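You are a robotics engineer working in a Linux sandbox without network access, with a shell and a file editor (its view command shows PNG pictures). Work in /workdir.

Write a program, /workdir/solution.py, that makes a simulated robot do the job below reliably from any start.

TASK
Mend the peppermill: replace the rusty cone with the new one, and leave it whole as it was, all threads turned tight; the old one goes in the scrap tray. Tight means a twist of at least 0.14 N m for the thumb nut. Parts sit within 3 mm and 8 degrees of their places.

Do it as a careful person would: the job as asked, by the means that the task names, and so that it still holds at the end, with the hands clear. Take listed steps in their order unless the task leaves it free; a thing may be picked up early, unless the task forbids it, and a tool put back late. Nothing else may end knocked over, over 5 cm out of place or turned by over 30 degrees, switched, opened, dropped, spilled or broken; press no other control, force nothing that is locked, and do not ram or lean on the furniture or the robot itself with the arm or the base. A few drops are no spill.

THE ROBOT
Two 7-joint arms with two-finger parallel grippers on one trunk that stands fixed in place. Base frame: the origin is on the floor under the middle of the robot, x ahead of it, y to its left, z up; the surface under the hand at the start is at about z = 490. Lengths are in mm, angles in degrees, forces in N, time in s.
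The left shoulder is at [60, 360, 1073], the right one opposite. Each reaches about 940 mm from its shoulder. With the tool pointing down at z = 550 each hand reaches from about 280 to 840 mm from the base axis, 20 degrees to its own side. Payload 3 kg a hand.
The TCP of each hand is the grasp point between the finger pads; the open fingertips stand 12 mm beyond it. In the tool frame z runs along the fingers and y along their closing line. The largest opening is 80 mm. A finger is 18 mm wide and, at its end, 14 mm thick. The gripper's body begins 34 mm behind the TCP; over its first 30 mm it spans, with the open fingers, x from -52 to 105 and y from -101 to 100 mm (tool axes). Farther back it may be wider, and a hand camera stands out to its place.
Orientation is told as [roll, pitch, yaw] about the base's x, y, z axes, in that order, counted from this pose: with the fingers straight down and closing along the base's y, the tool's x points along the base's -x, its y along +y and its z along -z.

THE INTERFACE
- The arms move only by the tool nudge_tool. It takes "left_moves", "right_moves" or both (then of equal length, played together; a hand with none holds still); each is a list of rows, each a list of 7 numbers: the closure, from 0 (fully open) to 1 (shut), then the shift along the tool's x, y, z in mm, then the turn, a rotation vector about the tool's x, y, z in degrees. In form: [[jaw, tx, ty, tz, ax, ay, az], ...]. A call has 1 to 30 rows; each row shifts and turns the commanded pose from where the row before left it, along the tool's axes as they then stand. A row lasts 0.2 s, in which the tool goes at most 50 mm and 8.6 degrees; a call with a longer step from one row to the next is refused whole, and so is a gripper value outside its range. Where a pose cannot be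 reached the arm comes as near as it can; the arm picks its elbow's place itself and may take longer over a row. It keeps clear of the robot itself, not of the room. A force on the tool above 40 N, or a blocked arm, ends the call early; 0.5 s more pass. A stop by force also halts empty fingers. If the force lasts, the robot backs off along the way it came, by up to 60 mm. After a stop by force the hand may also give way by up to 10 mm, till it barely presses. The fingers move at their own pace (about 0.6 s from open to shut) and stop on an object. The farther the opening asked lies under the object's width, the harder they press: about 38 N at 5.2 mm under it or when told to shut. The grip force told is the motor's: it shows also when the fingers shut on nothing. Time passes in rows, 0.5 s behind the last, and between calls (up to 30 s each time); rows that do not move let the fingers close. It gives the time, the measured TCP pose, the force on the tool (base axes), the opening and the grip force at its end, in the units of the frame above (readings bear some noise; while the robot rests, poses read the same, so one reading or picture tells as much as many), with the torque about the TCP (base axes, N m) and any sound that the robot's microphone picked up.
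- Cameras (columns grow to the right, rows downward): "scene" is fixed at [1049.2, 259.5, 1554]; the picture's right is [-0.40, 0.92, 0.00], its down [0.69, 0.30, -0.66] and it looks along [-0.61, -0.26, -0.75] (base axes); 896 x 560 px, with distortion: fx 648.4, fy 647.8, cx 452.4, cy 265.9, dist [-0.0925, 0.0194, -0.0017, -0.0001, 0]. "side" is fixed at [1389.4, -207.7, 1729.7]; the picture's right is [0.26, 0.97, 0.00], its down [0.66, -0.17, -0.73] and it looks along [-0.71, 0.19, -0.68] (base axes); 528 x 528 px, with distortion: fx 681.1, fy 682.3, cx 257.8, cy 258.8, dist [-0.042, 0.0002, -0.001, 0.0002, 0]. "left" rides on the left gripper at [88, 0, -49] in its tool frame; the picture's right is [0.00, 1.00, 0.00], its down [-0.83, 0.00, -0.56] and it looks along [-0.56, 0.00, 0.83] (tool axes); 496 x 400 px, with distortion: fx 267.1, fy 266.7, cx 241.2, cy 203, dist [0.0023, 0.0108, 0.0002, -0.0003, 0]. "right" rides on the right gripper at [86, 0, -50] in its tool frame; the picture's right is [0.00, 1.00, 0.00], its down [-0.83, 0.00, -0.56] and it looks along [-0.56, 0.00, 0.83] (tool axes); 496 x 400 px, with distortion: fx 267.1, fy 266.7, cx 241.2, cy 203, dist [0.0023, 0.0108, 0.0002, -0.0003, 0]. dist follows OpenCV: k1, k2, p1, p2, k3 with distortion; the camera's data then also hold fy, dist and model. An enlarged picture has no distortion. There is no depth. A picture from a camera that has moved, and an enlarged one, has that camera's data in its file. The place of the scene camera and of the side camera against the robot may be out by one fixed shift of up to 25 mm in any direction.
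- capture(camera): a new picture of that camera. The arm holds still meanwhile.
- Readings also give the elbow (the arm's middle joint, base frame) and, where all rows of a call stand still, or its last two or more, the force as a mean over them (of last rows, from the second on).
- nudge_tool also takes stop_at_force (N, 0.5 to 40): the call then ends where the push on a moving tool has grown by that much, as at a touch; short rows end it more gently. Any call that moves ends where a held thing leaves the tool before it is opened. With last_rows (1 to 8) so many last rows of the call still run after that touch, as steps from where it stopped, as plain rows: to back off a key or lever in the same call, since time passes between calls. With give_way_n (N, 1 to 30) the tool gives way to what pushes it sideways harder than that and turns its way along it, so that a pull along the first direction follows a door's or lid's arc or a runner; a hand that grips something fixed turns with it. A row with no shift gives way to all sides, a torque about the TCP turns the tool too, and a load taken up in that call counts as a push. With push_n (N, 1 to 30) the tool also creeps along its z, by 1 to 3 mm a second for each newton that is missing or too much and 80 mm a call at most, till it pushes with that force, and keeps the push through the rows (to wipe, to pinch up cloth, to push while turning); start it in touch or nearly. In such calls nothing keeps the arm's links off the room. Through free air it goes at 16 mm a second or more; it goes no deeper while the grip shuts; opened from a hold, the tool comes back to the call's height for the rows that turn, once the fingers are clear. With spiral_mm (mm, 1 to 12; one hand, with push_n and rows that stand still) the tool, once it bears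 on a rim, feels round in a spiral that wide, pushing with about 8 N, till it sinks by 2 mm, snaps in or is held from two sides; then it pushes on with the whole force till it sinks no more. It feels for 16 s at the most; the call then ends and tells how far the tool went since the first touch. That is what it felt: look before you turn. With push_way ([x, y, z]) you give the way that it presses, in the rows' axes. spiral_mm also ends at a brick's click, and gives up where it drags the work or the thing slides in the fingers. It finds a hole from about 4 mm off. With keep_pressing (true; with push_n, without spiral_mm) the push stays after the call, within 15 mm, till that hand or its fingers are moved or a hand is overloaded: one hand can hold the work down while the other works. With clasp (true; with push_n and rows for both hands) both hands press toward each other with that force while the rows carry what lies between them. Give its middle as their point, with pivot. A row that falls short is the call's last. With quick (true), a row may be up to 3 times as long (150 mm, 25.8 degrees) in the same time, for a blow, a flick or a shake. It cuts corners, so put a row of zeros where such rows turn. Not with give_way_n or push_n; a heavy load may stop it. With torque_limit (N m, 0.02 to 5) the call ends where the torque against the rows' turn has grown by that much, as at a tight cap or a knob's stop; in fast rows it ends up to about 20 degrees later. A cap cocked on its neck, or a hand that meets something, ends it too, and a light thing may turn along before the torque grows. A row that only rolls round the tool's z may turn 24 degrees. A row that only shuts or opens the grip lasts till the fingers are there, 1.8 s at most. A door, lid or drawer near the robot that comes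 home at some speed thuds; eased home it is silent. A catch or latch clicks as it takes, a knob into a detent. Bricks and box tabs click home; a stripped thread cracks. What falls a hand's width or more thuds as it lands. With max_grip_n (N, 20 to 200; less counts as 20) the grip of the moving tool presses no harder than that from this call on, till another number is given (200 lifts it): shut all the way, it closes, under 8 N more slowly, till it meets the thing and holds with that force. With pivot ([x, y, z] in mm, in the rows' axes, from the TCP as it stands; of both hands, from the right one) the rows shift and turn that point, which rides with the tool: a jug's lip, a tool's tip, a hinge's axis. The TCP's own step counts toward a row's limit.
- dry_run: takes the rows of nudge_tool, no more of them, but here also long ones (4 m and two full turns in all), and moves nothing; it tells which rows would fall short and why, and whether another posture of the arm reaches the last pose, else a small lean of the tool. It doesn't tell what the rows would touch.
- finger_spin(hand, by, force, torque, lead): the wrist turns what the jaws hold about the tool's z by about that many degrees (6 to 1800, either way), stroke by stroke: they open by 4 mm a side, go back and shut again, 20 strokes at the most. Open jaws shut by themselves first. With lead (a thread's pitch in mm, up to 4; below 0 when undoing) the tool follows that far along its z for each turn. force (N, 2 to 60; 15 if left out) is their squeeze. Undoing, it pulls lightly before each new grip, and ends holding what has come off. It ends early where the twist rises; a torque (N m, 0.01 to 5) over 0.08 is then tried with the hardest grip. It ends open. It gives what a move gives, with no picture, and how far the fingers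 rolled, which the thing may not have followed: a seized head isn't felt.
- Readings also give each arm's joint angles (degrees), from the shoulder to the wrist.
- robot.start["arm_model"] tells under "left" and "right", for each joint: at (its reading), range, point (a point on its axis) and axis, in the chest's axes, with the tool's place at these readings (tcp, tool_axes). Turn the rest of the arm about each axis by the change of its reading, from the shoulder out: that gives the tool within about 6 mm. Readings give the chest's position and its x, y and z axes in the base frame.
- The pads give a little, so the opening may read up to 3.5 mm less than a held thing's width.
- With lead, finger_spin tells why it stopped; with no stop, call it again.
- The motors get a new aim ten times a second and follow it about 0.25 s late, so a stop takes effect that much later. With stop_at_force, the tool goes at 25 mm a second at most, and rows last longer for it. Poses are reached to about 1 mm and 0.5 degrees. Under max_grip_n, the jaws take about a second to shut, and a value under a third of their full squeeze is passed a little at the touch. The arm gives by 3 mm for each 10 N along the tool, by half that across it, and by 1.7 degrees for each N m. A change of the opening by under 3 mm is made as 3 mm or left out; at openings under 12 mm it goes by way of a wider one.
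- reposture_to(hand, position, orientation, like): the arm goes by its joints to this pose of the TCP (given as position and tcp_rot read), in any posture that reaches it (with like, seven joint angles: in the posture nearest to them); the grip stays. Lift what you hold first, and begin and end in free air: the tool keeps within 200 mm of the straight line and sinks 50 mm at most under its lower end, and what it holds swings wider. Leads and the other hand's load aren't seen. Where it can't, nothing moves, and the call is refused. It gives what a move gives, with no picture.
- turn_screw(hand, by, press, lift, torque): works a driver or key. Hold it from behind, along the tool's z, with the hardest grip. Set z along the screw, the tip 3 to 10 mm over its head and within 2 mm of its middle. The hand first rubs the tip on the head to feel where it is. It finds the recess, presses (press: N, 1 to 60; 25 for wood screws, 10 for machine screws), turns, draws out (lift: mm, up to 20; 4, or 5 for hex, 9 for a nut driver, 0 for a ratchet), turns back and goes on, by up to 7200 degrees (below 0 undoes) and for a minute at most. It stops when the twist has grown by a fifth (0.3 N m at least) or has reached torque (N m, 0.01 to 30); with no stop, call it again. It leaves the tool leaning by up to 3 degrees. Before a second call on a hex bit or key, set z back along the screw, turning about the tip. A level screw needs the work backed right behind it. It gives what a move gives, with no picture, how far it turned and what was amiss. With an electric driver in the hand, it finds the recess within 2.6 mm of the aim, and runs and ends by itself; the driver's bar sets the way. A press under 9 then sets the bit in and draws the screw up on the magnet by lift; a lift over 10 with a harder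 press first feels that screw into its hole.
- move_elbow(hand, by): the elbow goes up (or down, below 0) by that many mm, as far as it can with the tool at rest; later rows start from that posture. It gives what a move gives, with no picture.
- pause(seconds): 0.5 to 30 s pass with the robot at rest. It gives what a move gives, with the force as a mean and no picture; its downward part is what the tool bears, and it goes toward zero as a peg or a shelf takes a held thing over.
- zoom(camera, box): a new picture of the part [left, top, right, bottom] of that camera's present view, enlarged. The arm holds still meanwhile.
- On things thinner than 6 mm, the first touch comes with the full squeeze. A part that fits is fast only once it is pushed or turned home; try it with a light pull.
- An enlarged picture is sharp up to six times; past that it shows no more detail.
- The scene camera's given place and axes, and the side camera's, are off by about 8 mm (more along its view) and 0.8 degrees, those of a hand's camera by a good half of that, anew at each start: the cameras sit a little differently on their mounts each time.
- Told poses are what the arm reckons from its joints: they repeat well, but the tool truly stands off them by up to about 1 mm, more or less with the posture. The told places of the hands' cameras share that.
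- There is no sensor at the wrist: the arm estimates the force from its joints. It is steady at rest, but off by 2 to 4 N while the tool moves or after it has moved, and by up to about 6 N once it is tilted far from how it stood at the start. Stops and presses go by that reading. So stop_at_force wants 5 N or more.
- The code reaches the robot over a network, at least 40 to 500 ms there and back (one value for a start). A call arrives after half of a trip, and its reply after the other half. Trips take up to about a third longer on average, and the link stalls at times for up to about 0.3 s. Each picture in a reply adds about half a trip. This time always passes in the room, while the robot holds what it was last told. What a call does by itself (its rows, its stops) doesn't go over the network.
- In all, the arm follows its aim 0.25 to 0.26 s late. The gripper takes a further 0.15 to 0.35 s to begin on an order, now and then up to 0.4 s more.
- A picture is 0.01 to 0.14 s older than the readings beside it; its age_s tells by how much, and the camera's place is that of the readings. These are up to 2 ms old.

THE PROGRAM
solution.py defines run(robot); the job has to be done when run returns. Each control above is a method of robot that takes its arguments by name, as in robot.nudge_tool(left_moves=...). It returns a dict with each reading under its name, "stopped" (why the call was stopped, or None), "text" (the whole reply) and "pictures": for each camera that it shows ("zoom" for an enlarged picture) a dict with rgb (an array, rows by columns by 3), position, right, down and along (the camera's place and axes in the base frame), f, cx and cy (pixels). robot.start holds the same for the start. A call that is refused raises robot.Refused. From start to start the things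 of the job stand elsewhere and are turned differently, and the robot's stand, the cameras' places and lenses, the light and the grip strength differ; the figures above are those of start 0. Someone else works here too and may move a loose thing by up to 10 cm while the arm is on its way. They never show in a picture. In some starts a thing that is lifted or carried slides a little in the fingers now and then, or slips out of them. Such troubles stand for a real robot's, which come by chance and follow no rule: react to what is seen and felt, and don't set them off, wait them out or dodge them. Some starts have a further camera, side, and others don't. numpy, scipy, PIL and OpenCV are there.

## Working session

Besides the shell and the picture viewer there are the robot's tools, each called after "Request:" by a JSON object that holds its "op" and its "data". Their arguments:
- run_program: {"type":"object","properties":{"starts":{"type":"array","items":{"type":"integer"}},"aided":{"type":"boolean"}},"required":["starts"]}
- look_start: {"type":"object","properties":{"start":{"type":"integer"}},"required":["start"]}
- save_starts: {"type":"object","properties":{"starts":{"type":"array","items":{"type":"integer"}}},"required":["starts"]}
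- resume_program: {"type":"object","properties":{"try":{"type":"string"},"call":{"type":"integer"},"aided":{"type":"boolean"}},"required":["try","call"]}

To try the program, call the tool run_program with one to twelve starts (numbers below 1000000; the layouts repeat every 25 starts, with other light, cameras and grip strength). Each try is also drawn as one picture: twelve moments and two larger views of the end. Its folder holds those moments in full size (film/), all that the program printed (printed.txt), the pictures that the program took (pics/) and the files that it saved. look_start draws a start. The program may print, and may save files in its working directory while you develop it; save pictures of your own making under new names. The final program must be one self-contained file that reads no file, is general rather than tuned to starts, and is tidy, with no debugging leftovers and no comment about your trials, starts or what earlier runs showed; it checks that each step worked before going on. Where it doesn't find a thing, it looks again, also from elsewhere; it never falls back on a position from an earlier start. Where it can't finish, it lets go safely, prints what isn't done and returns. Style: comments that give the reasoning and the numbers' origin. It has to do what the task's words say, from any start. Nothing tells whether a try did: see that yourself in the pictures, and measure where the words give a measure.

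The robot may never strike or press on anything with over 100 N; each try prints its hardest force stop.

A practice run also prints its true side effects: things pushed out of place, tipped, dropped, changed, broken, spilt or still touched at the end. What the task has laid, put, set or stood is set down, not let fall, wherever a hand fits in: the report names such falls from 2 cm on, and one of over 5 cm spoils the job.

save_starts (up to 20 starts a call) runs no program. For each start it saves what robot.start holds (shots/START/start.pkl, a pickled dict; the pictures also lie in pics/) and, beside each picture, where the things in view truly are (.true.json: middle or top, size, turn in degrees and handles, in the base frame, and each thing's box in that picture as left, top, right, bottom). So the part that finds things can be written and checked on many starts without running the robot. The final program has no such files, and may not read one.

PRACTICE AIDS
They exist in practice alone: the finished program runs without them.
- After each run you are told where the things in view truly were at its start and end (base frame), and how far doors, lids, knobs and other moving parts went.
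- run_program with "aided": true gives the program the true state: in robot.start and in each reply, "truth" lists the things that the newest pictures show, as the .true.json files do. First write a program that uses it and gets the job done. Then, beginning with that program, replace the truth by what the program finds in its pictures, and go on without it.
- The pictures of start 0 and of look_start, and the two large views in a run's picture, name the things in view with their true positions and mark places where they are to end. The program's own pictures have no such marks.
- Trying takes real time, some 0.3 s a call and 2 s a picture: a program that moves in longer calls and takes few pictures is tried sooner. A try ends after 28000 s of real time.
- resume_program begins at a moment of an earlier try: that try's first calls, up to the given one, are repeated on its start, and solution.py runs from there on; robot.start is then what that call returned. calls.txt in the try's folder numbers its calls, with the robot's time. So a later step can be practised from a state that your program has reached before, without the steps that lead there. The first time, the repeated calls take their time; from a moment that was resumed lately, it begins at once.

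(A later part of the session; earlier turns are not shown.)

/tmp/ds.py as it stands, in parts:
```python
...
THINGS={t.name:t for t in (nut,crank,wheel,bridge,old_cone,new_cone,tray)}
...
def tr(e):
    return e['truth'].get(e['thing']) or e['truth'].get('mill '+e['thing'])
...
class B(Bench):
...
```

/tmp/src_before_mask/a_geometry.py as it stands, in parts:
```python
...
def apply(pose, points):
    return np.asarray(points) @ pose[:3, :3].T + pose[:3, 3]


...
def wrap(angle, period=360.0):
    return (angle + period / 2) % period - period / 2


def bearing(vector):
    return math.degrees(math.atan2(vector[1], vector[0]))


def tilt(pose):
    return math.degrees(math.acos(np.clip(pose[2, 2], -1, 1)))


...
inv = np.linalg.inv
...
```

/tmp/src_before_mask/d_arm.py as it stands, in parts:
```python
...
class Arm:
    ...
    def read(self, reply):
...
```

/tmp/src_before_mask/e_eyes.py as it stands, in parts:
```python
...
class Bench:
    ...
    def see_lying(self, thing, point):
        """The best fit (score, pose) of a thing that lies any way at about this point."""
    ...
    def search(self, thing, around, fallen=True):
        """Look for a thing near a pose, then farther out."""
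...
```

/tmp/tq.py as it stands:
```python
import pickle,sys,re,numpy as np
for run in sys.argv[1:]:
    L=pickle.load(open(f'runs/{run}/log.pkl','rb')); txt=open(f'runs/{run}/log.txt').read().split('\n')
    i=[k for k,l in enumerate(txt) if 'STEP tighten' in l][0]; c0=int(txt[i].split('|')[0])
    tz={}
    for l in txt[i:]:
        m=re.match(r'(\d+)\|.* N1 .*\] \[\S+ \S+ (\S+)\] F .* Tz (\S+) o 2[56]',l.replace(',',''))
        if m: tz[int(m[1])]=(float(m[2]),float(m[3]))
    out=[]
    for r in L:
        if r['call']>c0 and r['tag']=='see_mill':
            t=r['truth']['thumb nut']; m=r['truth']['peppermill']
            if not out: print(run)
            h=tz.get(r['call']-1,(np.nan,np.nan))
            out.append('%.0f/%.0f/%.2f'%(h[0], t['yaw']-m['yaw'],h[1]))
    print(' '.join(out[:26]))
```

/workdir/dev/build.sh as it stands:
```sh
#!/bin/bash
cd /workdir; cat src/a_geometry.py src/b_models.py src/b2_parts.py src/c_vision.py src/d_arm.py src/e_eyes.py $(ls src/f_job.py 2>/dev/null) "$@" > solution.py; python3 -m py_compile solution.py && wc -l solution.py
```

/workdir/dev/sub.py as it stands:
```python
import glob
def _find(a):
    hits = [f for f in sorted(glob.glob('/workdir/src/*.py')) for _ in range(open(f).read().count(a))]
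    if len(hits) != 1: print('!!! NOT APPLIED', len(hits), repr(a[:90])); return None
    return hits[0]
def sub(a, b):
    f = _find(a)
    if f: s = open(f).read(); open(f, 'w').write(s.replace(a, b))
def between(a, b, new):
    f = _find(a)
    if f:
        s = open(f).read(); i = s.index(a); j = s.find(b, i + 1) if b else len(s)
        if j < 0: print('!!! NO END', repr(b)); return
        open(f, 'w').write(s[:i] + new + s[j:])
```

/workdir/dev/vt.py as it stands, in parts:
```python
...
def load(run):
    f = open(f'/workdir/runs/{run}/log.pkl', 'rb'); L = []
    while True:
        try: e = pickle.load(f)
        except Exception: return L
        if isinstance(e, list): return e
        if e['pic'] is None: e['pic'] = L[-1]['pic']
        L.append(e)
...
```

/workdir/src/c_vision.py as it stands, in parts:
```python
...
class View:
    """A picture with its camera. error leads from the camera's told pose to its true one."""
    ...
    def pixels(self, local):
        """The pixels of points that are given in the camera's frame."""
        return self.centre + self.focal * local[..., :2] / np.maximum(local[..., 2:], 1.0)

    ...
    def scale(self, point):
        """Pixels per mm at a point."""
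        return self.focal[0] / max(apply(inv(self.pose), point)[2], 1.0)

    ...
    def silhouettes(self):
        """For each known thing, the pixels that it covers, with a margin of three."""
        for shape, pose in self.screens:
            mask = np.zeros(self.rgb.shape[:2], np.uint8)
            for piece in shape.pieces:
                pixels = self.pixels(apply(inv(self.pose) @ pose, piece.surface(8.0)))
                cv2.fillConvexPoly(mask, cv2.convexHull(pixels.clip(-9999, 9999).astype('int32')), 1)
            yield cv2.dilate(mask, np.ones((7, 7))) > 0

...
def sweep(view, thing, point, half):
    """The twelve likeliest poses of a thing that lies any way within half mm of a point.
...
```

```bash
cd /workdir; cat > /tmp/ed.py <<'E'
exec(open('/workdir/dev/sub.py').read())
sub('''                cv2.fillConvexPoly(mask, cv2.convexHull(pixels.clip(-9999, 9999).astype('int32')), 1)
''','''                hull = cv2.convexHull(pixels.clip(-9999, 9999).astype(np.int32))
                cv2.fillConvexPoly(mask, hull, 1)
''')
E
python3 /tmp/ed.py
cat > /tmp/b3.py <<'E'
import os,sys
os.environ['OMP_NUM_THREADS']='1'; os.environ['OPENBLAS_NUM_THREADS']='1'
exec(open('/tmp/ds.py').read()); cv2.setNumThreads(1)
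P=pickle.load(open('/tmp/ds_all.pkl','rb'))
k=int(sys.argv[1]); seen={}
P=[e for i,e in enumerate(P) if e['thing'] in ('bridge','crank','rusty cone','thumb nut') or i%3==0]
P=sorted(P,key=lambda e:e['thing'] not in ('bridge','crank'))[k::2]
sil=View.silhouettes; t0=time.time()
for e in P:
    if time.time()-t0>330: break
    th=THINGS[e['thing']]; t=tr(e); b=B(e); out=[]
    for masked in (0,1):
        View.silhouettes=sil if masked else (lambda s:[np.zeros(s.rgb.shape[:2],bool)])
        r=[]
        for v in b.V:
            C=sweep(v,th,e['point'],th.shape.size+18)
            u=v.pixels(apply(inv(v.pose),np.array(t['centre']))); s=v.scale(np.array(t['centre']))
            def near(p):
                d=np.linalg.norm(v.pixels(apply(inv(v.pose)@p,th.shape.middle))-u)/s
                return d<max(6,0.2*th.shape.size) and (th not in (bridge,crank) or abs(wrap(bearing(p[:3,0])-t['yaw'],180))<14)
            r.append(next((i for i,p in enumerate(C) if near(p)),99))
        out.append(r)
    print(e['run'],e['call'],e['thing'],out,'GAIN' if min(out[0])==99 and min(out[1])<99 else 'LOSS' if min(out[0])<99 and min(out[1])==99 else '',flush=True)
E
(python3 /tmp/b3.py 0 > /tmp/o0.txt 2>&1 & python3 /tmp/b3.py 1 > /tmp/o1.txt 2>&1; wait); cat /tmp/o0.txt /tmp/o1.txt | python3 -c "
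import sys,re
n=same=0
for l in sys.stdin:
    m=re.search(r'\[\[(\d+), (\d+)\], \[(\d+), (\d+)\]\]',l); n+=1
    if not m: print(l,end=''); continue
    a,b,c,d=map(int,m.groups())
    if (a,b)==(c,d) and min(a,b)<99: same+=1
    else: print(l,end='')
print(n,same)"
```

```text
060_start194 285 bridge [[99, 99], [10, 5]] GAIN
060_start194 293 bridge [[99, 99], [99, 99]] 
060_start194 426 bridge [[99, 99], [9, 5]] GAIN
060_start194 498 bridge [[99, 99], [99, 0]] GAIN
058_start2047 182 crank [[99, 99], [0, 0]] GAIN
053_start1023 111 crank [[1, 6], [0, 6]] 
043_start135 116 crank [[10, 2], [11, 2]] 
044_start153 240 bridge [[9, 99], [0, 0]] 
044_start153 266 bridge [[10, 99], [1, 0]] 
044_start153 295 bridge [[4, 99], [0, 0]] 
060_start194 289 bridge [[99, 99], [7, 2]] GAIN
060_start194 361 bridge [[99, 99], [99, 1]] GAIN
060_start194 430 bridge [[99, 99], [8, 3]] GAIN
058_start2047 139 crank [[99, 99], [0, 0]] GAIN
043_start129 335 crank [[99, 0], [2, 0]] 
043_start135 112 crank [[99, 3], [99, 2]] 
044_start153 161 crank [[0, 0], [6, 99]] 
044_start153 227 bridge [[8, 99], [0, 0]] 
044_start153 253 bridge [[10, 99], [0, 0]] 
044_start153 279 bridge [[5, 99], [0, 0]] 
044_start153 308 bridge [[6, 99], [0, 0]] 
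45 24
```

```bash
cd /workdir; cat > /tmp/b4.py <<'E'
import os,sys
os.environ['OMP_NUM_THREADS']='1'; os.environ['OPENBLAS_NUM_THREADS']='1'
exec(open('/tmp/ds.py').read()); cv2.setNumThreads(1)
P=pickle.load(open('/tmp/ds_all.pkl','rb'))
for e in P:
    if (e['run'],e['call']) in (('060_start194',289),('060_start194',285),('044_start153',161),('058_start2047',139)):
        th=THINGS[e['thing']]; s,p=B(e).see_lying(th,e['point']); t=tr(e)
        print(e['run'],e['call'],e['thing'],round(s,2),(apply(p,th.shape.middle)-t['centre']).round(1),round(tilt(p)),t['tilt'],flush=True)
E
sed -e "s/^P=sorted(P.*/P=[e for e in P if e['thing'] not in ('bridge','crank')]; import random; random.seed(1); random.shuffle(P)/" -e 's/>330/>130/' /tmp/b3.py > /tmp/b5.py
(python3 /tmp/b4.py > /tmp/o0.txt 2>&1 & python3 /tmp/b5.py 0 > /tmp/o1.txt 2>&1; wait); cat /tmp/o0.txt; grep -vc xxxx /tmp/o1.txt; grep -v '\[\[0, 0\], \[0, 0\]\]' /tmp/o1.txt
```

```text
060_start194 285 bridge 0.64 [ 1.  -0.4  1.4] 175 180
060_start194 289 bridge 0.61 [ 0.1 -0.5  1.3] 179 180
058_start2047 139 crank 0.62 [1.7 1.  1.6] 77 78
044_start153 161 crank 0.68 [0.4 0.8 1.3] 16 17
67
044_start150 244 setting wheel [[0, 1], [0, 1]] 
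049_start177 315 new cone [[2, 1], [2, 1]] 
048_start185 429 setting wheel [[4, 0], [99, 0]] 
049_start177 561 new cone [[2, 5], [2, 5]] 
049_start177 541 new cone [[0, 3], [0, 3]] 
043_start129 243 new cone [[1, 1], [1, 0]] 
045_start177 253 new cone [[2, 6], [2, 6]] 
049_start177 471 new cone [[5, 99], [5, 99]] 
046_start172 151 setting wheel [[0, 0], [2, 0]] 
045_start185 365 setting wheel [[99, 99], [99, 99]] 
045_start185 100 thumb nut [[0, 0], [1, 0]] 
049_start177 621 new cone [[0, 2], [0, 2]] 
049_start177 335 new cone [[2, 5], [2, 5]] 
045_start177 237 new cone [[4, 99], [4, 99]] 
049_start177 389 new cone [[11, 2], [11, 2]] 
049_start177 413 new cone [[99, 5], [99, 5]] 
044_start153 101 thumb nut [[0, 0], [2, 2]] 
```

```bash
cd /workdir; dev/build.sh; awk 'length>100{print FNR}' solution.py; python3 -m pyflakes solution.py 2>&1 | head; python3 - <<'E'
import ast,re,collections
s=open('/workdir/solution.py').read(); t=ast.parse(s)
names=[n.name for n in ast.walk(t) if isinstance(n,(ast.FunctionDef,ast.ClassDef))]+[x.id for n in t.body if isinstance(n,ast.Assign) for tg in n.targets for x in ast.walk(tg) if isinstance(x,ast.Name)]+[(a.asname or a.name) for n in t.body if isinstance(n,(ast.Import,ast.ImportFrom)) for a in n.names]
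print([n for n in set(names) if len(re.findall(r'\b'+n+r'\b',s))<2])
E
grep -n "open(\|truth\|pickle\|start [0-9]" solution.py; sed -n 1,40p solution.py; cp solution.py dev/cand_061.py
```

```text
2097 solution.py
python3.13: No module named pyflakes
[]
"""Mend the peppermill with the left arm and its hand camera.

The mill is a stack on a fixed spindle: cone, bridge, setting wheel, crank, thumb nut. Only the
nut has a thread. The program unscrews it, lays the upper four parts out on the table, stands the
rusty cone in the scrap tray, builds the stack up again over the new cone and tightens the nut.

The metal parts mirror their surroundings, so their colour says little. They are found by their
edges instead: a model of each thing is fitted to the edges in enlarged pictures.

Every step checks its outcome by a picture, the opening or the force. A part that has slipped or
been moved is searched for, picked up as it lies and stood upright before the step goes on; the
right hand helps only with a part that has landed upside down or out of the left one's reach.

Lengths are in mm and angles in degrees; a pose is a 4 x 4 matrix from a thing's own frame to the
base frame.
"""
import contextlib
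import itertools
import math
from dataclasses import dataclass, field

import cv2
import numpy as np
from numpy.lib.stride_tricks import sliding_window_view
from scipy.ndimage import map_coordinates
from scipy.optimize import differential_evolution
from scipy.spatial.transform import Rotation


class Failure(Exception):
    """A step cannot be finished."""


class Setback(Exception):
    """A step went wrong in a way that a new look and a new attempt may mend."""


# ---------------------------------------------------------------------------------------- poses

def shift(x=0.0, y=0.0, z=0.0):
```

Request:
{"op": "run_program", "data": {"starts": [2052,2053,2054,2055,2056,2057,2058,2059,2060,2061,2062,2063]}}

```text
start 2052: the program ran to its end; ended at 587 s after 336 calls; force stops 0; side effects: none; picture: runs/061_start2052/film.png
truly, at the start (base frame, mm): peppermill middle [767.0, 52.0, 866.0], turned -72.0 degrees; new cone middle [707.0, 185.0, 806.0], turned -11.0 degrees; mill bridge middle [771.0, 54.0, 908.0], turned -72.0 degrees; setting wheel middle [771.0, 54.0, 921.0], turned -72.0 degrees; mill crank middle [784.0, 16.0, 946.0], turned -72.0 degrees; thumb nut middle [771.0, 54.0, 951.0], turned -72.0 degrees; rusty cone middle [771.0, 54.0, 894.0], turned -72.0 degrees; scrap tray top [701.0, -99.0, 788.0], turned -83.0 degrees; scrap tray middle [701.0, -99.0, 795.0], turned -83.0 degrees
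truly, at the end (base frame, mm): peppermill middle [767.0, 53.0, 866.0], turned -72.0 degrees; new cone middle [771.0, 55.0, 894.0], turned -12.0 degrees; mill bridge middle [771.0, 56.0, 908.0], turned -71.0 degrees; setting wheel middle [772.0, 54.0, 921.0], turned -72.0 degrees; mill crank middle [781.0, 16.0, 945.0], turned -76.0 degrees; thumb nut middle [771.0, 55.0, 951.0], turned -117.0 degrees; rusty cone middle [701.0, -99.0, 810.0], turned -72.0 degrees; scrap tray top [701.0, -99.0, 788.0], turned -83.0 degrees
Trying again: the thumb nut slipped out of the fingers.
The thumb nut bears a twist of 0.18 N m.
The mill is mended.

start 2053: the program ran to its end; ended at 678 s after 366 calls; force stops 0; side effects: none; picture: runs/061_start2053/film.png
truly, at the start (base frame, mm): peppermill middle [763.0, 181.0, 866.0], turned -95.0 degrees; new cone middle [743.0, 315.0, 806.0], turned 7.0 degrees; mill bridge middle [767.0, 181.0, 908.0], turned -95.0 degrees; setting wheel middle [767.0, 181.0, 921.0], turned -95.0 degrees; mill crank middle [763.0, 141.0, 946.0], turned -95.0 degrees; thumb nut middle [767.0, 181.0, 951.0], turned -95.0 degrees; rusty cone middle [767.0, 181.0, 894.0], turned -95.0 degrees; scrap tray top [685.0, -24.0, 788.0], turned -89.0 degrees; scrap tray middle [685.0, -24.0, 795.0], turned -89.0 degrees
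truly, at the end (base frame, mm): peppermill middle [764.0, 181.0, 866.0], turned -96.0 degrees; new cone middle [768.0, 181.0, 894.0], turned 7.0 degrees; mill bridge middle [769.0, 182.0, 908.0], turned -96.0 degrees; setting wheel middle [768.0, 181.0, 921.0], turned -103.0 degrees; mill crank middle [763.0, 141.0, 945.0], turned -98.0 degrees; thumb nut middle [768.0, 181.0, 951.0], turned 25.0 degrees; rusty cone middle [685.0, -25.0, 810.0], turned -95.0 degrees; scrap tray top [685.0, -24.0, 788.0], turned -89.0 degrees
The thumb nut bears a twist of 0.17 N m.
The thumb nut bears a twist of 0.21 N m.
The mill is mended.

start 2054: the program ran to its end; ended at 775 s after 396 calls; force stops 0; side effects: none; picture: runs/061_start2054/film.png
truly, at the start (base frame, mm): peppermill middle [792.0, 163.0, 866.0], turned -89.0 degrees; new cone middle [829.0, 389.0, 782.0], turned -2.0 degrees; mill bridge middle [796.0, 164.0, 908.0], turned -89.0 degrees; setting wheel middle [796.0, 164.0, 921.0], turned -89.0 degrees; mill crank middle [797.0, 123.0, 945.0], turned -89.0 degrees; thumb nut middle [796.0, 164.0, 951.0], turned -89.0 degrees; rusty cone middle [796.0, 164.0, 894.0], turned -89.0 degrees; scrap tray top [775.0, -28.0, 788.0], turned -90.0 degrees
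truly, at the end (base frame, mm): peppermill middle [792.0, 164.0, 866.0], turned -89.0 degrees; new cone middle [797.0, 163.0, 894.0], turned -37.0 degrees; mill bridge middle [797.0, 163.0, 908.0], turned -89.0 degrees; setting wheel middle [796.0, 163.0, 921.0], turned -97.0 degrees; mill crank middle [797.0, 124.0, 945.0], turned -90.0 degrees; thumb nut middle [796.0, 164.0, 951.0], turned -84.0 degrees; rusty cone middle [750.0, -28.0, 810.0], turned -89.0 degrees; scrap tray top [775.0, -28.0, 788.0], turned -90.0 degrees
Trying again: the setting wheel slipped out of the fingers.
The thumb nut bears a twist of 0.17 N m.
The thumb nut bears a twist of 0.18 N m.
The mill is mended.

start 2055: the program ran to its end; ended at 664 s after 355 calls; force stops 0; side effects: none; picture: runs/061_start2055/film.png
truly, at the start (base frame, mm): peppermill middle [805.0, 151.0, 866.0], turned -110.0 degrees; new cone middle [724.0, 280.0, 806.0], turned -92.0 degrees; mill bridge middle [809.0, 149.0, 908.0], turned -110.0 degrees; setting wheel middle [809.0, 149.0, 921.0], turned -110.0 degrees; mill crank middle [796.0, 111.0, 946.0], turned -110.0 degrees; thumb nut middle [809.0, 149.0, 951.0], turned -110.0 degrees; rusty cone middle [810.0, 149.0, 894.0], turned -110.0 degrees; scrap tray top [677.0, -27.0, 788.0], turned -92.0 degrees; scrap tray middle [677.0, -27.0, 795.0], turned -92.0 degrees
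truly, at the end (base frame, mm): peppermill middle [805.0, 150.0, 866.0], turned -111.0 degrees; new cone middle [809.0, 148.0, 894.0], turned -89.0 degrees; mill bridge middle [808.0, 149.0, 908.0], turned -111.0 degrees; setting wheel middle [809.0, 148.0, 921.0], turned -111.0 degrees; mill crank middle [794.0, 112.0, 945.0], turned -112.0 degrees; thumb nut middle [809.0, 149.0, 951.0], turned -128.0 degrees; rusty cone middle [677.0, -27.0, 810.0], turned -110.0 degrees; scrap tray top [677.0, -27.0, 788.0], turned -92.0 degrees
The thumb nut bears a twist of 0.28 N m.
The thumb nut bears a twist of 0.18 N m.
The mill is mended.

start 2056: the program ran to its end; ended at 664 s after 361 calls; force stops 0; side effects: none; picture: runs/061_start2056/film.png
truly, at the start (base frame, mm): peppermill middle [762.0, 12.0, 866.0], turned -74.0 degrees; new cone middle [799.0, 134.0, 806.0], turned -72.0 degrees; mill bridge middle [766.0, 14.0, 908.0], turned -74.0 degrees; setting wheel middle [766.0, 14.0, 921.0], turned -73.0 degrees; mill crank middle [778.0, -25.0, 945.0], turned -73.0 degrees; thumb nut middle [766.0, 14.0, 951.0], turned -74.0 degrees; rusty cone middle [766.0, 14.0, 894.0], turned -74.0 degrees; scrap tray top [742.0, -129.0, 788.0], turned -84.0 degrees; scrap tray middle [742.0, -129.0, 795.0], turned -84.0 degrees
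truly, at the end (base frame, mm): peppermill middle [762.0, 12.0, 866.0], turned -74.0 degrees; new cone middle [766.0, 13.0, 894.0], turned -73.0 degrees; mill bridge middle [767.0, 13.0, 908.0], turned -74.0 degrees; setting wheel middle [767.0, 13.0, 921.0], turned -75.0 degrees; mill crank middle [778.0, -26.0, 945.0], turned -74.0 degrees; thumb nut middle [766.0, 13.0, 951.0], turned -92.0 degrees; rusty cone middle [716.0, -130.0, 810.0], turned -73.0 degrees; scrap tray top [742.0, -129.0, 788.0], turned -84.0 degrees
truly, parts that move: white mailer front wall turns from 90 (shut) to 0 (open) degrees: 0 at the start, 0 to 0 on the way, 0 at the end; white mailer right front ear turns from 90 (shut) to 0 (open) degrees: -0 at the start, -0 to -0 on the way, -0 at the end
The thumb nut bears a twist of 0.17 N m.
The thumb nut bears a twist of 0.19 N m.
The mill is mended.

start 2057: the program ran to its end; ended at 731 s after 396 calls; force stops 0; side effects: none; picture: runs/061_start2057/film.png
truly, at the start (base frame, mm): peppermill middle [725.0, 119.0, 866.0], turned -63.0 degrees; new cone middle [708.0, 250.0, 806.0], turned -168.0 degrees; mill bridge middle [729.0, 121.0, 908.0], turned -63.0 degrees; setting wheel middle [729.0, 121.0, 921.0], turned -63.0 degrees; mill crank middle [747.0, 86.0, 946.0], turned -63.0 degrees; thumb nut middle [729.0, 121.0, 951.0], turned -63.0 degrees; rusty cone middle [729.0, 122.0, 894.0], turned -63.0 degrees; scrap tray top [638.0, -58.0, 788.0], turned -88.0 degrees; scrap tray middle [638.0, -58.0, 795.0], turned -88.0 degrees
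truly, at the end (base frame, mm): peppermill middle [724.0, 119.0, 866.0], turned -63.0 degrees; new cone middle [728.0, 121.0, 894.0], turned -130.0 degrees; mill bridge middle [728.0, 121.0, 908.0], turned -62.0 degrees; setting wheel middle [728.0, 121.0, 921.0], turned -68.0 degrees; mill crank middle [745.0, 85.0, 945.0], turned -65.0 degrees; thumb nut middle [728.0, 121.0, 951.0], turned 62.0 degrees; rusty cone middle [639.0, -58.0, 810.0], turned -63.0 degrees; scrap tray top [638.0, -58.0, 788.0], turned -88.0 degrees
Trying again: the new cone slipped out of the fingers.
Trying again: the fingers did not close on the new cone.
The thumb nut bears a twist of 0.20 N m.
The thumb nut bears a twist of 0.21 N m.
The mill is mended.

start 2058: the program ran to its end; ended at 597 s after 364 calls; force stops 0; side effects: none; picture: runs/061_start2058/film.png
truly, at the start (base frame, mm): peppermill middle [768.0, 14.0, 866.0], turned -118.0 degrees; new cone middle [789.0, 163.0, 806.0], turned -138.0 degrees; mill bridge middle [771.0, 12.0, 908.0], turned -118.0 degrees; setting wheel middle [771.0, 12.0, 921.0], turned -118.0 degrees; mill crank middle [752.0, -24.0, 946.0], turned -118.0 degrees; thumb nut middle [771.0, 11.0, 951.0], turned -118.0 degrees; rusty cone middle [772.0, 12.0, 894.0], turned -118.0 degrees; scrap tray top [731.0, -153.0, 788.0], turned -87.0 degrees
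truly, at the end (base frame, mm): peppermill middle [768.0, 13.0, 866.0], turned -119.0 degrees; new cone middle [772.0, 11.0, 894.0], turned -140.0 degrees; mill bridge middle [772.0, 12.0, 908.0], turned -119.0 degrees; setting wheel middle [772.0, 11.0, 921.0], turned -121.0 degrees; mill crank middle [751.0, -23.0, 945.0], turned -121.0 degrees; thumb nut middle [772.0, 11.0, 951.0], turned -167.0 degrees; rusty cone middle [703.0, -153.0, 810.0], turned -121.0 degrees; scrap tray top [731.0, -153.0, 788.0], turned -87.0 degrees
The thumb nut bears a twist of 0.23 N m.
The thumb nut bears a twist of 0.24 N m.
The mill is mended.

start 2059: the program ran to its end; ended at 662 s after 388 calls; force stops 0; side effects: none; picture: runs/061_start2059/film.png
truly, at the start (base frame, mm): peppermill middle [781.0, 122.0, 866.0], turned -118.0 degrees; new cone middle [733.0, 256.0, 806.0], turned 140.0 degrees; mill bridge middle [785.0, 120.0, 908.0], turned -118.0 degrees; setting wheel middle [785.0, 120.0, 921.0], turned -118.0 degrees; mill crank middle [767.0, 84.0, 946.0], turned -118.0 degrees; thumb nut middle [785.0, 120.0, 951.0], turned -118.0 degrees; rusty cone middle [785.0, 120.0, 894.0], turned -118.0 degrees; scrap tray top [696.0, -58.0, 788.0], turned -86.0 degrees; scrap tray middle [696.0, -58.0, 795.0], turned -86.0 degrees
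truly, at the end (base frame, mm): peppermill middle [781.0, 123.0, 866.0], turned -118.0 degrees; new cone middle [786.0, 121.0, 894.0], turned 139.0 degrees; mill bridge middle [786.0, 121.0, 908.0], turned -118.0 degrees; setting wheel middle [786.0, 120.0, 921.0], turned -120.0 degrees; mill crank middle [765.0, 86.0, 945.0], turned -121.0 degrees; thumb nut middle [785.0, 120.0, 951.0], turned 6.0 degrees; rusty cone middle [697.0, -58.0, 810.0], turned -118.0 degrees; scrap tray top [696.0, -58.0, 788.0], turned -86.0 degrees
The thumb nut bears a twist of 0.21 N m.
The thumb nut bears a twist of 0.31 N m.
The mill is mended.

start 2060: the program ran to its end; ended at 682 s after 386 calls; force stops 0; side effects: none; picture: runs/061_start2060/film.png
truly, at the start (base frame, mm): peppermill middle [731.0, 78.0, 866.0], turned -92.0 degrees; new cone middle [741.0, 366.0, 782.0], turned 141.0 degrees; mill bridge middle [736.0, 78.0, 908.0], turned -92.0 degrees; setting wheel middle [736.0, 78.0, 921.0], turned -92.0 degrees; mill crank middle [734.0, 38.0, 946.0], turned -92.0 degrees; thumb nut middle [736.0, 78.0, 951.0], turned -92.0 degrees; rusty cone middle [736.0, 78.0, 894.0], turned -92.0 degrees; scrap tray top [678.0, -46.0, 788.0], turned -92.0 degrees; scrap tray middle [678.0, -46.0, 795.0], turned -92.0 degrees
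truly, at the end (base frame, mm): peppermill middle [731.0, 79.0, 866.0], turned -92.0 degrees; new cone middle [736.0, 80.0, 894.0], turned 151.0 degrees; mill bridge middle [736.0, 80.0, 908.0], turned -92.0 degrees; setting wheel middle [736.0, 79.0, 921.0], turned -95.0 degrees; mill crank middle [733.0, 39.0, 945.0], turned -93.0 degrees; thumb nut middle [736.0, 79.0, 951.0], turned -148.0 degrees; rusty cone middle [678.0, -46.0, 810.0], turned -72.0 degrees; scrap tray top [678.0, -46.0, 788.0], turned -92.0 degrees
Trying again: the new cone slipped out of the fingers.
The thumb nut bears a twist of 0.27 N m.
The thumb nut bears a twist of 0.21 N m.
The mill is mended.

start 2061: the program ran to its end; ended at 626 s after 338 calls; force stops 0; side effects: none; picture: runs/061_start2061/film.png
truly, at the start (base frame, mm): peppermill middle [750.0, 95.0, 866.0], turned -102.0 degrees; new cone middle [668.0, 279.0, 806.0], turned 152.0 degrees; mill bridge middle [754.0, 94.0, 908.0], turned -102.0 degrees; setting wheel middle [754.0, 94.0, 921.0], turned -102.0 degrees; mill crank middle [746.0, 55.0, 946.0], turned -102.0 degrees; thumb nut middle [754.0, 94.0, 951.0], turned -102.0 degrees; rusty cone middle [754.0, 94.0, 894.0], turned -102.0 degrees; scrap tray top [633.0, -89.0, 788.0], turned -90.0 degrees; scrap tray middle [633.0, -89.0, 795.0], turned -90.0 degrees
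truly, at the end (base frame, mm): peppermill middle [749.0, 95.0, 866.0], turned -108.0 degrees; new cone middle [753.0, 94.0, 894.0], turned 145.0 degrees; mill bridge middle [754.0, 94.0, 908.0], turned -108.0 degrees; setting wheel middle [753.0, 94.0, 921.0], turned -108.0 degrees; mill crank middle [738.0, 57.0, 945.0], turned -112.0 degrees; thumb nut middle [753.0, 94.0, 951.0], turned 13.0 degrees; rusty cone middle [633.0, -89.0, 810.0], turned -102.0 degrees; scrap tray top [633.0, -89.0, 788.0], turned -90.0 degrees
truly, parts that move: white mailer front wall turns from 90 (shut) to 0 (open) degrees: 0 at the start, 0 to 0 on the way, 0 at the end
The thumb nut bears a twist of 0.25 N m.
The mill is mended.

start 2062: the program ran to its end; ended at 598 s after 319 calls; force stops 0; side effects: none; picture: runs/061_start2062/film.png
truly, at the start (base frame, mm): peppermill middle [736.0, 92.0, 866.0], turned -109.0 degrees; new cone middle [708.0, 248.0, 806.0], turned 1.0 degrees; mill bridge middle [741.0, 91.0, 908.0], turned -109.0 degrees; setting wheel middle [741.0, 91.0, 921.0], turned -109.0 degrees; mill crank middle [727.0, 53.0, 946.0], turned -109.0 degrees; thumb nut middle [741.0, 91.0, 951.0], turned -109.0 degrees; rusty cone middle [741.0, 91.0, 894.0], turned -109.0 degrees; scrap tray top [623.0, -66.0, 788.0], turned -93.0 degrees; scrap tray middle [623.0, -66.0, 795.0], turned -93.0 degrees; green work board middle [705.0, 89.0, 777.0], turned -93.0 degrees
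truly, at the end (base frame, mm): peppermill middle [737.0, 92.0, 866.0], turned -110.0 degrees; new cone middle [741.0, 90.0, 894.0], turned 1.0 degrees; mill bridge middle [741.0, 90.0, 908.0], turned -110.0 degrees; setting wheel middle [741.0, 91.0, 921.0], turned -111.0 degrees; mill crank middle [726.0, 53.0, 945.0], turned -112.0 degrees; thumb nut middle [741.0, 91.0, 951.0], turned -119.0 degrees; rusty cone middle [622.0, -65.0, 810.0], turned -110.0 degrees; scrap tray top [623.0, -66.0, 788.0], turned -93.0 degrees; green work board middle [705.0, 89.0, 777.0], turned -93.0 degrees
The thumb nut bears a twist of 0.22 N m.
The mill is mended.

start 2063: the program ran to its end; ended at 727 s after 393 calls; force stops 0; side effects: none; picture: runs/061_start2063/film.png
truly, at the start (base frame, mm): peppermill middle [700.0, -32.0, 866.0], turned -99.0 degrees; new cone middle [729.0, 148.0, 806.0], turned -131.0 degrees; mill bridge middle [704.0, -32.0, 908.0], turned -99.0 degrees; setting wheel middle [704.0, -32.0, 921.0], turned -99.0 degrees; mill crank middle [698.0, -72.0, 945.0], turned -99.0 degrees; thumb nut middle [704.0, -32.0, 951.0], turned -99.0 degrees; rusty cone middle [704.0, -32.0, 894.0], turned -99.0 degrees; scrap tray top [692.0, -188.0, 788.0], turned -86.0 degrees; scrap tray middle [692.0, -188.0, 795.0], turned -86.0 degrees
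truly, at the end (base frame, mm): peppermill middle [700.0, -31.0, 866.0], turned -100.0 degrees; new cone middle [704.0, -32.0, 894.0], turned -132.0 degrees; mill bridge middle [705.0, -32.0, 908.0], turned -100.0 degrees; setting wheel middle [705.0, -32.0, 921.0], turned -101.0 degrees; mill crank middle [697.0, -71.0, 945.0], turned -101.0 degrees; thumb nut middle [704.0, -32.0, 951.0], turned -115.0 degrees; rusty cone middle [664.0, -188.0, 810.0], turned -103.0 degrees; scrap tray top [692.0, -188.0, 788.0], turned -86.0 degrees
truly, parts that move: white mailer front wall turns from 90 (shut) to 0 (open) degrees: 0 at the start, 0 to 0 on the way, 0 at the end; white mailer right front ear turns from 90 (shut) to 0 (open) degrees: -0 at the start, -0 to -0 on the way, -0 at the end
Trying again: the thumb nut slipped out of the fingers.
The thumb nut bears a twist of 0.24 N m.
The thumb nut bears a twist of 0.28 N m.
The mill is mended.
```

View /workdir/runs/061_start2054/film.png

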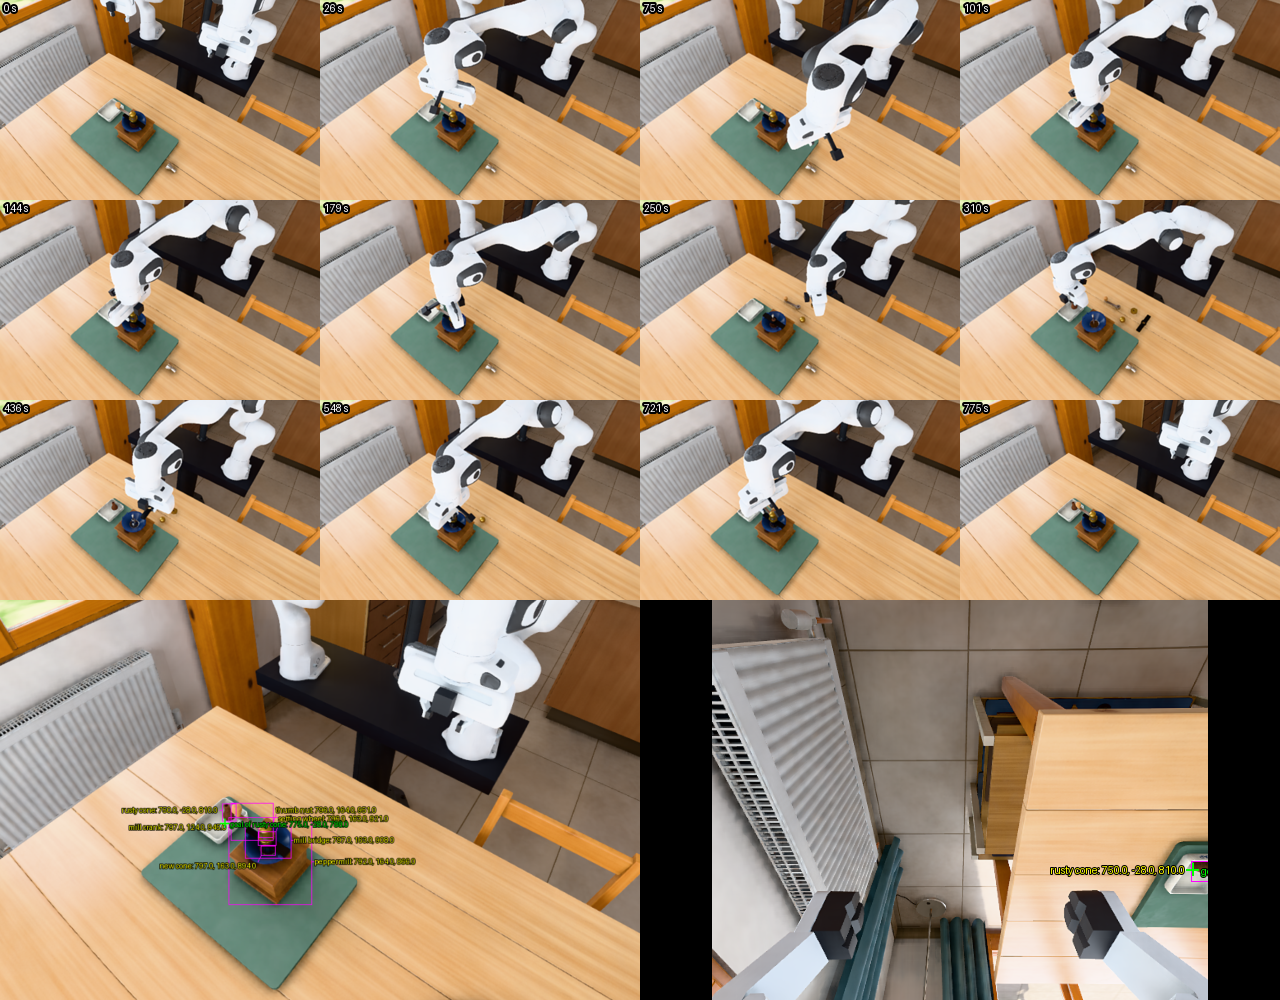

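```bash
cd /workdir; cp solution.py dev/fallback_061.py; ls runs/061_start2054 runs/061_start2054/film | head -30; cat runs/061_start2054/printed.txt; ls -d runs/05[2356]_* runs/04[6-9]_* | tr '\n' ' '; cat dev/tq.py; sed -n 1,31p dev/debug.py; sed -n 46,120p dev/debug.py
```

```text
runs/061_start2054:
calls.txt
film
film.png
pics
printed.txt
solution.py

runs/061_start2054/film:
00_0s.png
01_26s.png
02_75s.png
03_101s.png
04_144s.png
05_179s.png
06_250s.png
07_310s.png
08_436s.png
09_548s.png
10_721s.png
11_775s.png
Trying again: the setting wheel slipped out of the fingers.
The thumb nut bears a twist of 0.17 N m.
The thumb nut bears a twist of 0.18 N m.
The mill is mended.
runs/046_start172 runs/047_start180 runs/048_start185 runs/049_start177 runs/052_start1022 runs/052_start1027 runs/052_start1030 runs/052_start1032 runs/053_start1013 runs/053_start1020 runs/053_start1022 runs/053_start1023 runs/053_start1028 runs/053_start1030 runs/055_start1019 runs/055_start2035 runs/055_start2037 runs/056_start2046 runs/056_start2047 runs/056_start2048 runs/056_start2049 runs/056_start2050 runs/056_start2051 import sys,glob,re,numpy as np
for f in sorted(glob.glob('/workdir/runs/%s/log.txt'%sys.argv[1])):
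    L=open(f).read().split('\n'); print('==',f.split('/')[3])
    mz=0; rises=[]; i0=next((i for i,l in enumerate(L) if 'STEP fasten' in l),None)
    if i0 is None: continue
    out=[]; cur=None; idle=[]
    for i,l in enumerate(L):
        m=re.search(r'see_mill MILL \S+ \[(\S+) (\S+) (\S+) y(\S+)',l)
        if m: mz=float(m[3]); my=float(m[4])
        m=re.search(r'see_on_spindle NUT (\S+) \[\S+ \S+ (\S+)',l)
        if m:
            rises.append('%.1f'%(float(m[2])-mz-156))
            for k in (-2,1):
                t=re.search(r'Tz (\S+)',L[i+k]) or re.search(r'Tz (\S+)',L[i+k-1])
                if t: idle.append(float(t[1]))
        if i==i0: rises.append('|')
        if 'STEP tighten' in l: cur=[]; out.append(cur); rises.append('T')
        elif 'STEP' in l: cur=None
        if 'STEP set_crank' in l: rises.append('C')
        t=re.search(r' N1 .*Tz (\S+) o (\S+)',l)
        if cur is not None and t and float(t[2])<30: cur.append(float(t[1]))
    print('rise',' '.join(rises),' idle %.2f'%np.mean(idle))
    for c in out: print('  ',' '.join('%d'%round(100*(x-np.mean(idle))) for x in c))


# =========================================================================== dev logging
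import pickle, time as _time
np.set_printoptions(suppress=True, precision=2, linewidth=200)
import resource
T0 = _time.time(); PK = open('log.pkl', 'wb'); STATE = dict(t=0.0, calls=0, truth={})
NAMES = {id(MILL): 'MILL', id(TRAY): 'TRAY', id(CONE): 'CONE', id(BRIDGE): 'BRIDGE', id(WHEEL): 'WHEEL', id(CRANK): 'CRANK', id(NUT): 'NUT', id(BOARD): 'BOARD'}
def _p(p): return '[%.2f %.2f %.2f y%.1f t%.1f]' % (*p[:3, 3], bearing(p[:3, 0]), tilt(p))
OUT = open('log.txt', 'w')
def say(*a): print('%d|%.0f' % (STATE['calls'], STATE['t']), *a, file=OUT, flush=True)
class Spy:
    def __init__(s, robot): s.r = robot; s.start = robot.start; s.Refused = robot.Refused
    def __getattr__(s, k):
        f = getattr(s.r, k)
        def call(**kw):
            if _time.time() - T0 > STATE.get('limit', 2400): raise RuntimeError('watchdog')
            r = f(**kw); STATE['calls'] += 1; STATE['t'] = r.get('time_s', STATE['t']); STATE['reply'] = r
            for o in r.get('truth') or []:
                if isinstance(o, dict) and 'centre' in o: STATE['truth'][o['name']] = o
            if k == 'nudge_tool':
                extra = [l for l in r['text'].split('\n') if not l.startswith(('left_', 'right_', 'chest', 'time_s', 'left joints', 'right joints', 'stops so far'))]; extra = [l.replace('the force on the tool changed by as much as was asked; the commanded pose now lies on the row\'s line, as far along as the tool got', 'TOUCH') for l in extra]
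                rows = kw.get('left_moves') or kw.get('right_moves')
                h = 'left' if 'left_moves' in kw else 'right'
                say((' N%d' if h == 'left' else ' R%d') % len(rows), {a: b for a, b in kw.items() if not a.endswith('moves')} or '', r[h + '_position'], r[h + '_tcp_rot'], 'F', r[h + '_wrist_force'], 'Tz', r[h + '_wrist_torque'][2], 'o', r[h + '_opening'], r[h + '_gripper_force'], 'J', [round(a) for a in r[h + '_joint angles']], extra or '')
            return r
        return call
_vinit = View.__init__
def _vi(s, picture, error=np.eye(4)):
    _vinit(s, picture, error); s.picture, s.error, s.call = picture, error, STATE['calls']
View.__init__ = _vi
def _bi(s, robot): _binit(s, robot); STATE['bench'] = s
Bench.__init__ = _bi
_sinit = Setback.__init__
def _si(s, *a): _sinit(s, *a); say('SETBACK', *a)
Setback.__init__ = _si
_amove = Arm.move
def _am(s, *g):
    r = _amove(s, *g); d = inv(g[-1]) @ s.pose
    if np.linalg.norm(d[:3, 3]) > 0.7 or tilt(d) > 0.4: say('RESID', d[:3, 3], round(tilt(d), 2))
    return r
Arm.move = _am
def wrapped(fn):
    def run(robot):
        import traceback
        try: fn(Spy(robot))
        except Exception: say(traceback.format_exc()); print('EXC', traceback.format_exc().strip().split('\n')[-1][-200:])
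        finally: say('END rss', resource.getrusage(0).ru_maxrss // 1024, 'cpu %.0f' % _time.process_time(), 'real %.0f' % (_time.time() - T0))
    return run
_see_hold = Bench.see_hold
def _sh(s):
    h = s.hold.copy(); _see_hold(s); f = lambda h: np.r_[apply(h, [0, 0, s.held.grip]), Rotation.from_matrix((h @ DOWN)[:3, :3]).as_euler('zyx', degrees=True)]
    say('HOLD', s.held.name, f(h), '->', f(s.hold))
Bench.see_hold = _sh
_refine = refine
def refine(view, shape, pose, *a, **kw):
    import sys
    share, p = _refine(view, shape, pose, *a, **kw); who = sys._getframe(1).f_code.co_name
    if who == 'see_hold': say('SEE tight', NAMES.get(id(shape)), '%.2f' % share, _p(p)); record('tight', view, shape, p, share)
    return share, p
_insist = Handler.insist
def _in(s, step, *a):
    say('STEP', step.__name__, *[getattr(x, 'name', x) for x in a]); return _insist(s, step, *a)
Handler.insist = _in
_lower = Handler.lower
def _lo(s, *a, **k):
    r = _lower(s, *a, **k); say('CONTACT %.2f' % r); return r
Handler.lower = _lo
_cal = Bench.calibrate
def _ca(b):
    _cal(b); say('CAL', b.error[:3, 3], Rotation.from_matrix(b.error[:3, :3]).as_rotvec(degrees=True), _p(b.mill))
Bench.calibrate = _ca
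```

```bash
cd /workdir; cat > /tmp/w1.py <<'E'
exec(open('/workdir/dev/vt.py').read())
import re,os
for d in sorted(glob.glob('/workdir/runs/04[3-9]_*')+glob.glob('/workdir/runs/05[2356]_*')):
    if not os.path.exists(d+'/log.txt'): continue
    T=open(d+'/log.txt').read()
    steps=[(int(m[1]),m[2]) for m in re.finditer(r'^(\d+)\|\d+ STEP (put_on crank|screw_down|tighten|set_crank|crank_offset|unload)',T,re.M)]
    if not any(s=='tighten' for _,s in steps): continue
    L=load(d.split('/')[-1]); out=[]
    def at(call):
        e=next((e for e in L if e['call']>=call),L[-1]); t=e['truth']
        try: return '%+d/%+d'%(wrap(t['setting wheel']['yaw']-t['peppermill']['yaw'],45),wrap(t['mill crank']['yaw']-t['peppermill']['yaw']))
        except KeyError: return '?'
    print(d.split('/')[-1],' '.join('%s %s'%(s[:3],at(c)) for c,s in steps if s in('screw_down','tighten','crank_offset')),'end',at(9999))
E
python3 /tmp/w1.py; grep -n "WHEEL" -A4 src/b_models.py | head -20
```

```text
043_start124 scr -1/-1 tig -1/-2 cra -3/-5 tig -3/-2 cra -2/-1 end -2/-1
043_start129 scr +0/+0 tig -1/-3 cra -2/-7 tig -2/-1 cra -2/-1 end -2/-1
043_start135 scr -11/+0 tig -11/-2 cra -13/-25 tig -10/-2 cra -10/-3 end -10/-3
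043_start138 scr -1/+0 tig -2/-2 cra -4/-5 end -4/-5
044_start150 scr -8/+1 tig -8/+0 cra -9/-1 end -9/-1
044_start153 scr +8/+0 tig +8/-3 cra +8/-2 end +8/-2
044_start157 scr +11/-1 tig +10/-3 cra +9/-5 tig +10/-2 cra +10/-1 end +10/-1
044_start162 scr +0/-1 tig -1/-2 cra -2/-3 end -2/-3
044_start166 scr -1/+0 tig -1/-2 cra -3/-14 tig -2/-1 cra -1/+0 end -1/+0
045_start176 scr -20/+0 tig -20/-1 cra -21/-3 end -21/-3
045_start183 scr +0/+0 tig -1/-3 cra -3/-5 tig -3/-3 cra -3/-3 end -3/-3
045_start189 scr +7/-1 tig +5/-5 cra +6/-5 tig +6/-1 cra +6/-1 end +6/-1
045_start194 scr +0/-1 tig +1/-4 cra +1/-3 end +1/-3
045_start198 scr -1/-1 tig -1/-3 cra -3/-17 tig -3/-2 cra -2/-2 end -2/-2
052_start1022 scr +1/+1 tig +1/-1 cra +1/-2 end +1/-2
052_start1027 scr +0/+1 tig +0/-1 cra -1/-2 end -1/-2
052_start1030 scr +0/+0 tig +0/-1 cra -2/-32 tig +0/-1 cra -1/-1 end -1/-1
052_start1032 scr +0/+1 tig -1/-2 cra -1/-2 end -1/-2
053_start1013 scr +1/+0 tig +0/-3 cra -1/-4 end -1/-4
053_start1020 scr +0/+0 tig -1/-1 cra -1/-2 end -1/-2
053_start1022 scr +1/-1 tig +0/-2 cra -2/-67 tig +1/-2 cra +2/-1 end +2/-1
053_start1023 scr +0/+0 tig -1/-4 cra -2/-5 tig -1/-2 cra -1/-2 end -1/-2
053_start1028 scr +0/-1 tig +1/-2 cra +0/-3 end +0/-3
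053_start1030 scr +0/+0 tig +0/-2 cra -3/-14 tig -2/-2 cra -1/-1 end -1/-1
055_start1019 scr +0/+0 tig +0/-1 cra -1/-3 end -1/-3
055_start2035 scr -8/+0 tig -9/-3 cra -9/-3 end -9/-3
055_start2037 scr +0/-1 tig +0/-3 cra +0/-2 end +0/-2
056_start2046 scr -1/+0 tig -2/-1 cra -2/-3 end -2/-3
056_start2048 scr +1/+1 tig +0/-1 cra -1/-3 end -1/-3
056_start2049 scr -11/+0 tig -12/-2 cra -13/-4 end -13/-4
056_start2050 scr +0/+1 tig +0/+1 cra -10/-84 tig -6/-3 cra -6/-3 end -6/-3
056_start2051 scr +0/+0 tig -1/-2 cra -13/-34 tig -11/-3 cra -11/-3 end -11/-3
46:WHEEL = Shape(
47-    1.0,
48-    Lathe([(18, 0), (18, 9.3), (17.4, 10)],
49-          [(18, 0.5), (18, 9.3), (17.4, 10), (5.15, 10), (4.35, 9.15), (4.7, 0)], bore=4.35))
50-CRANK = Shape(
```

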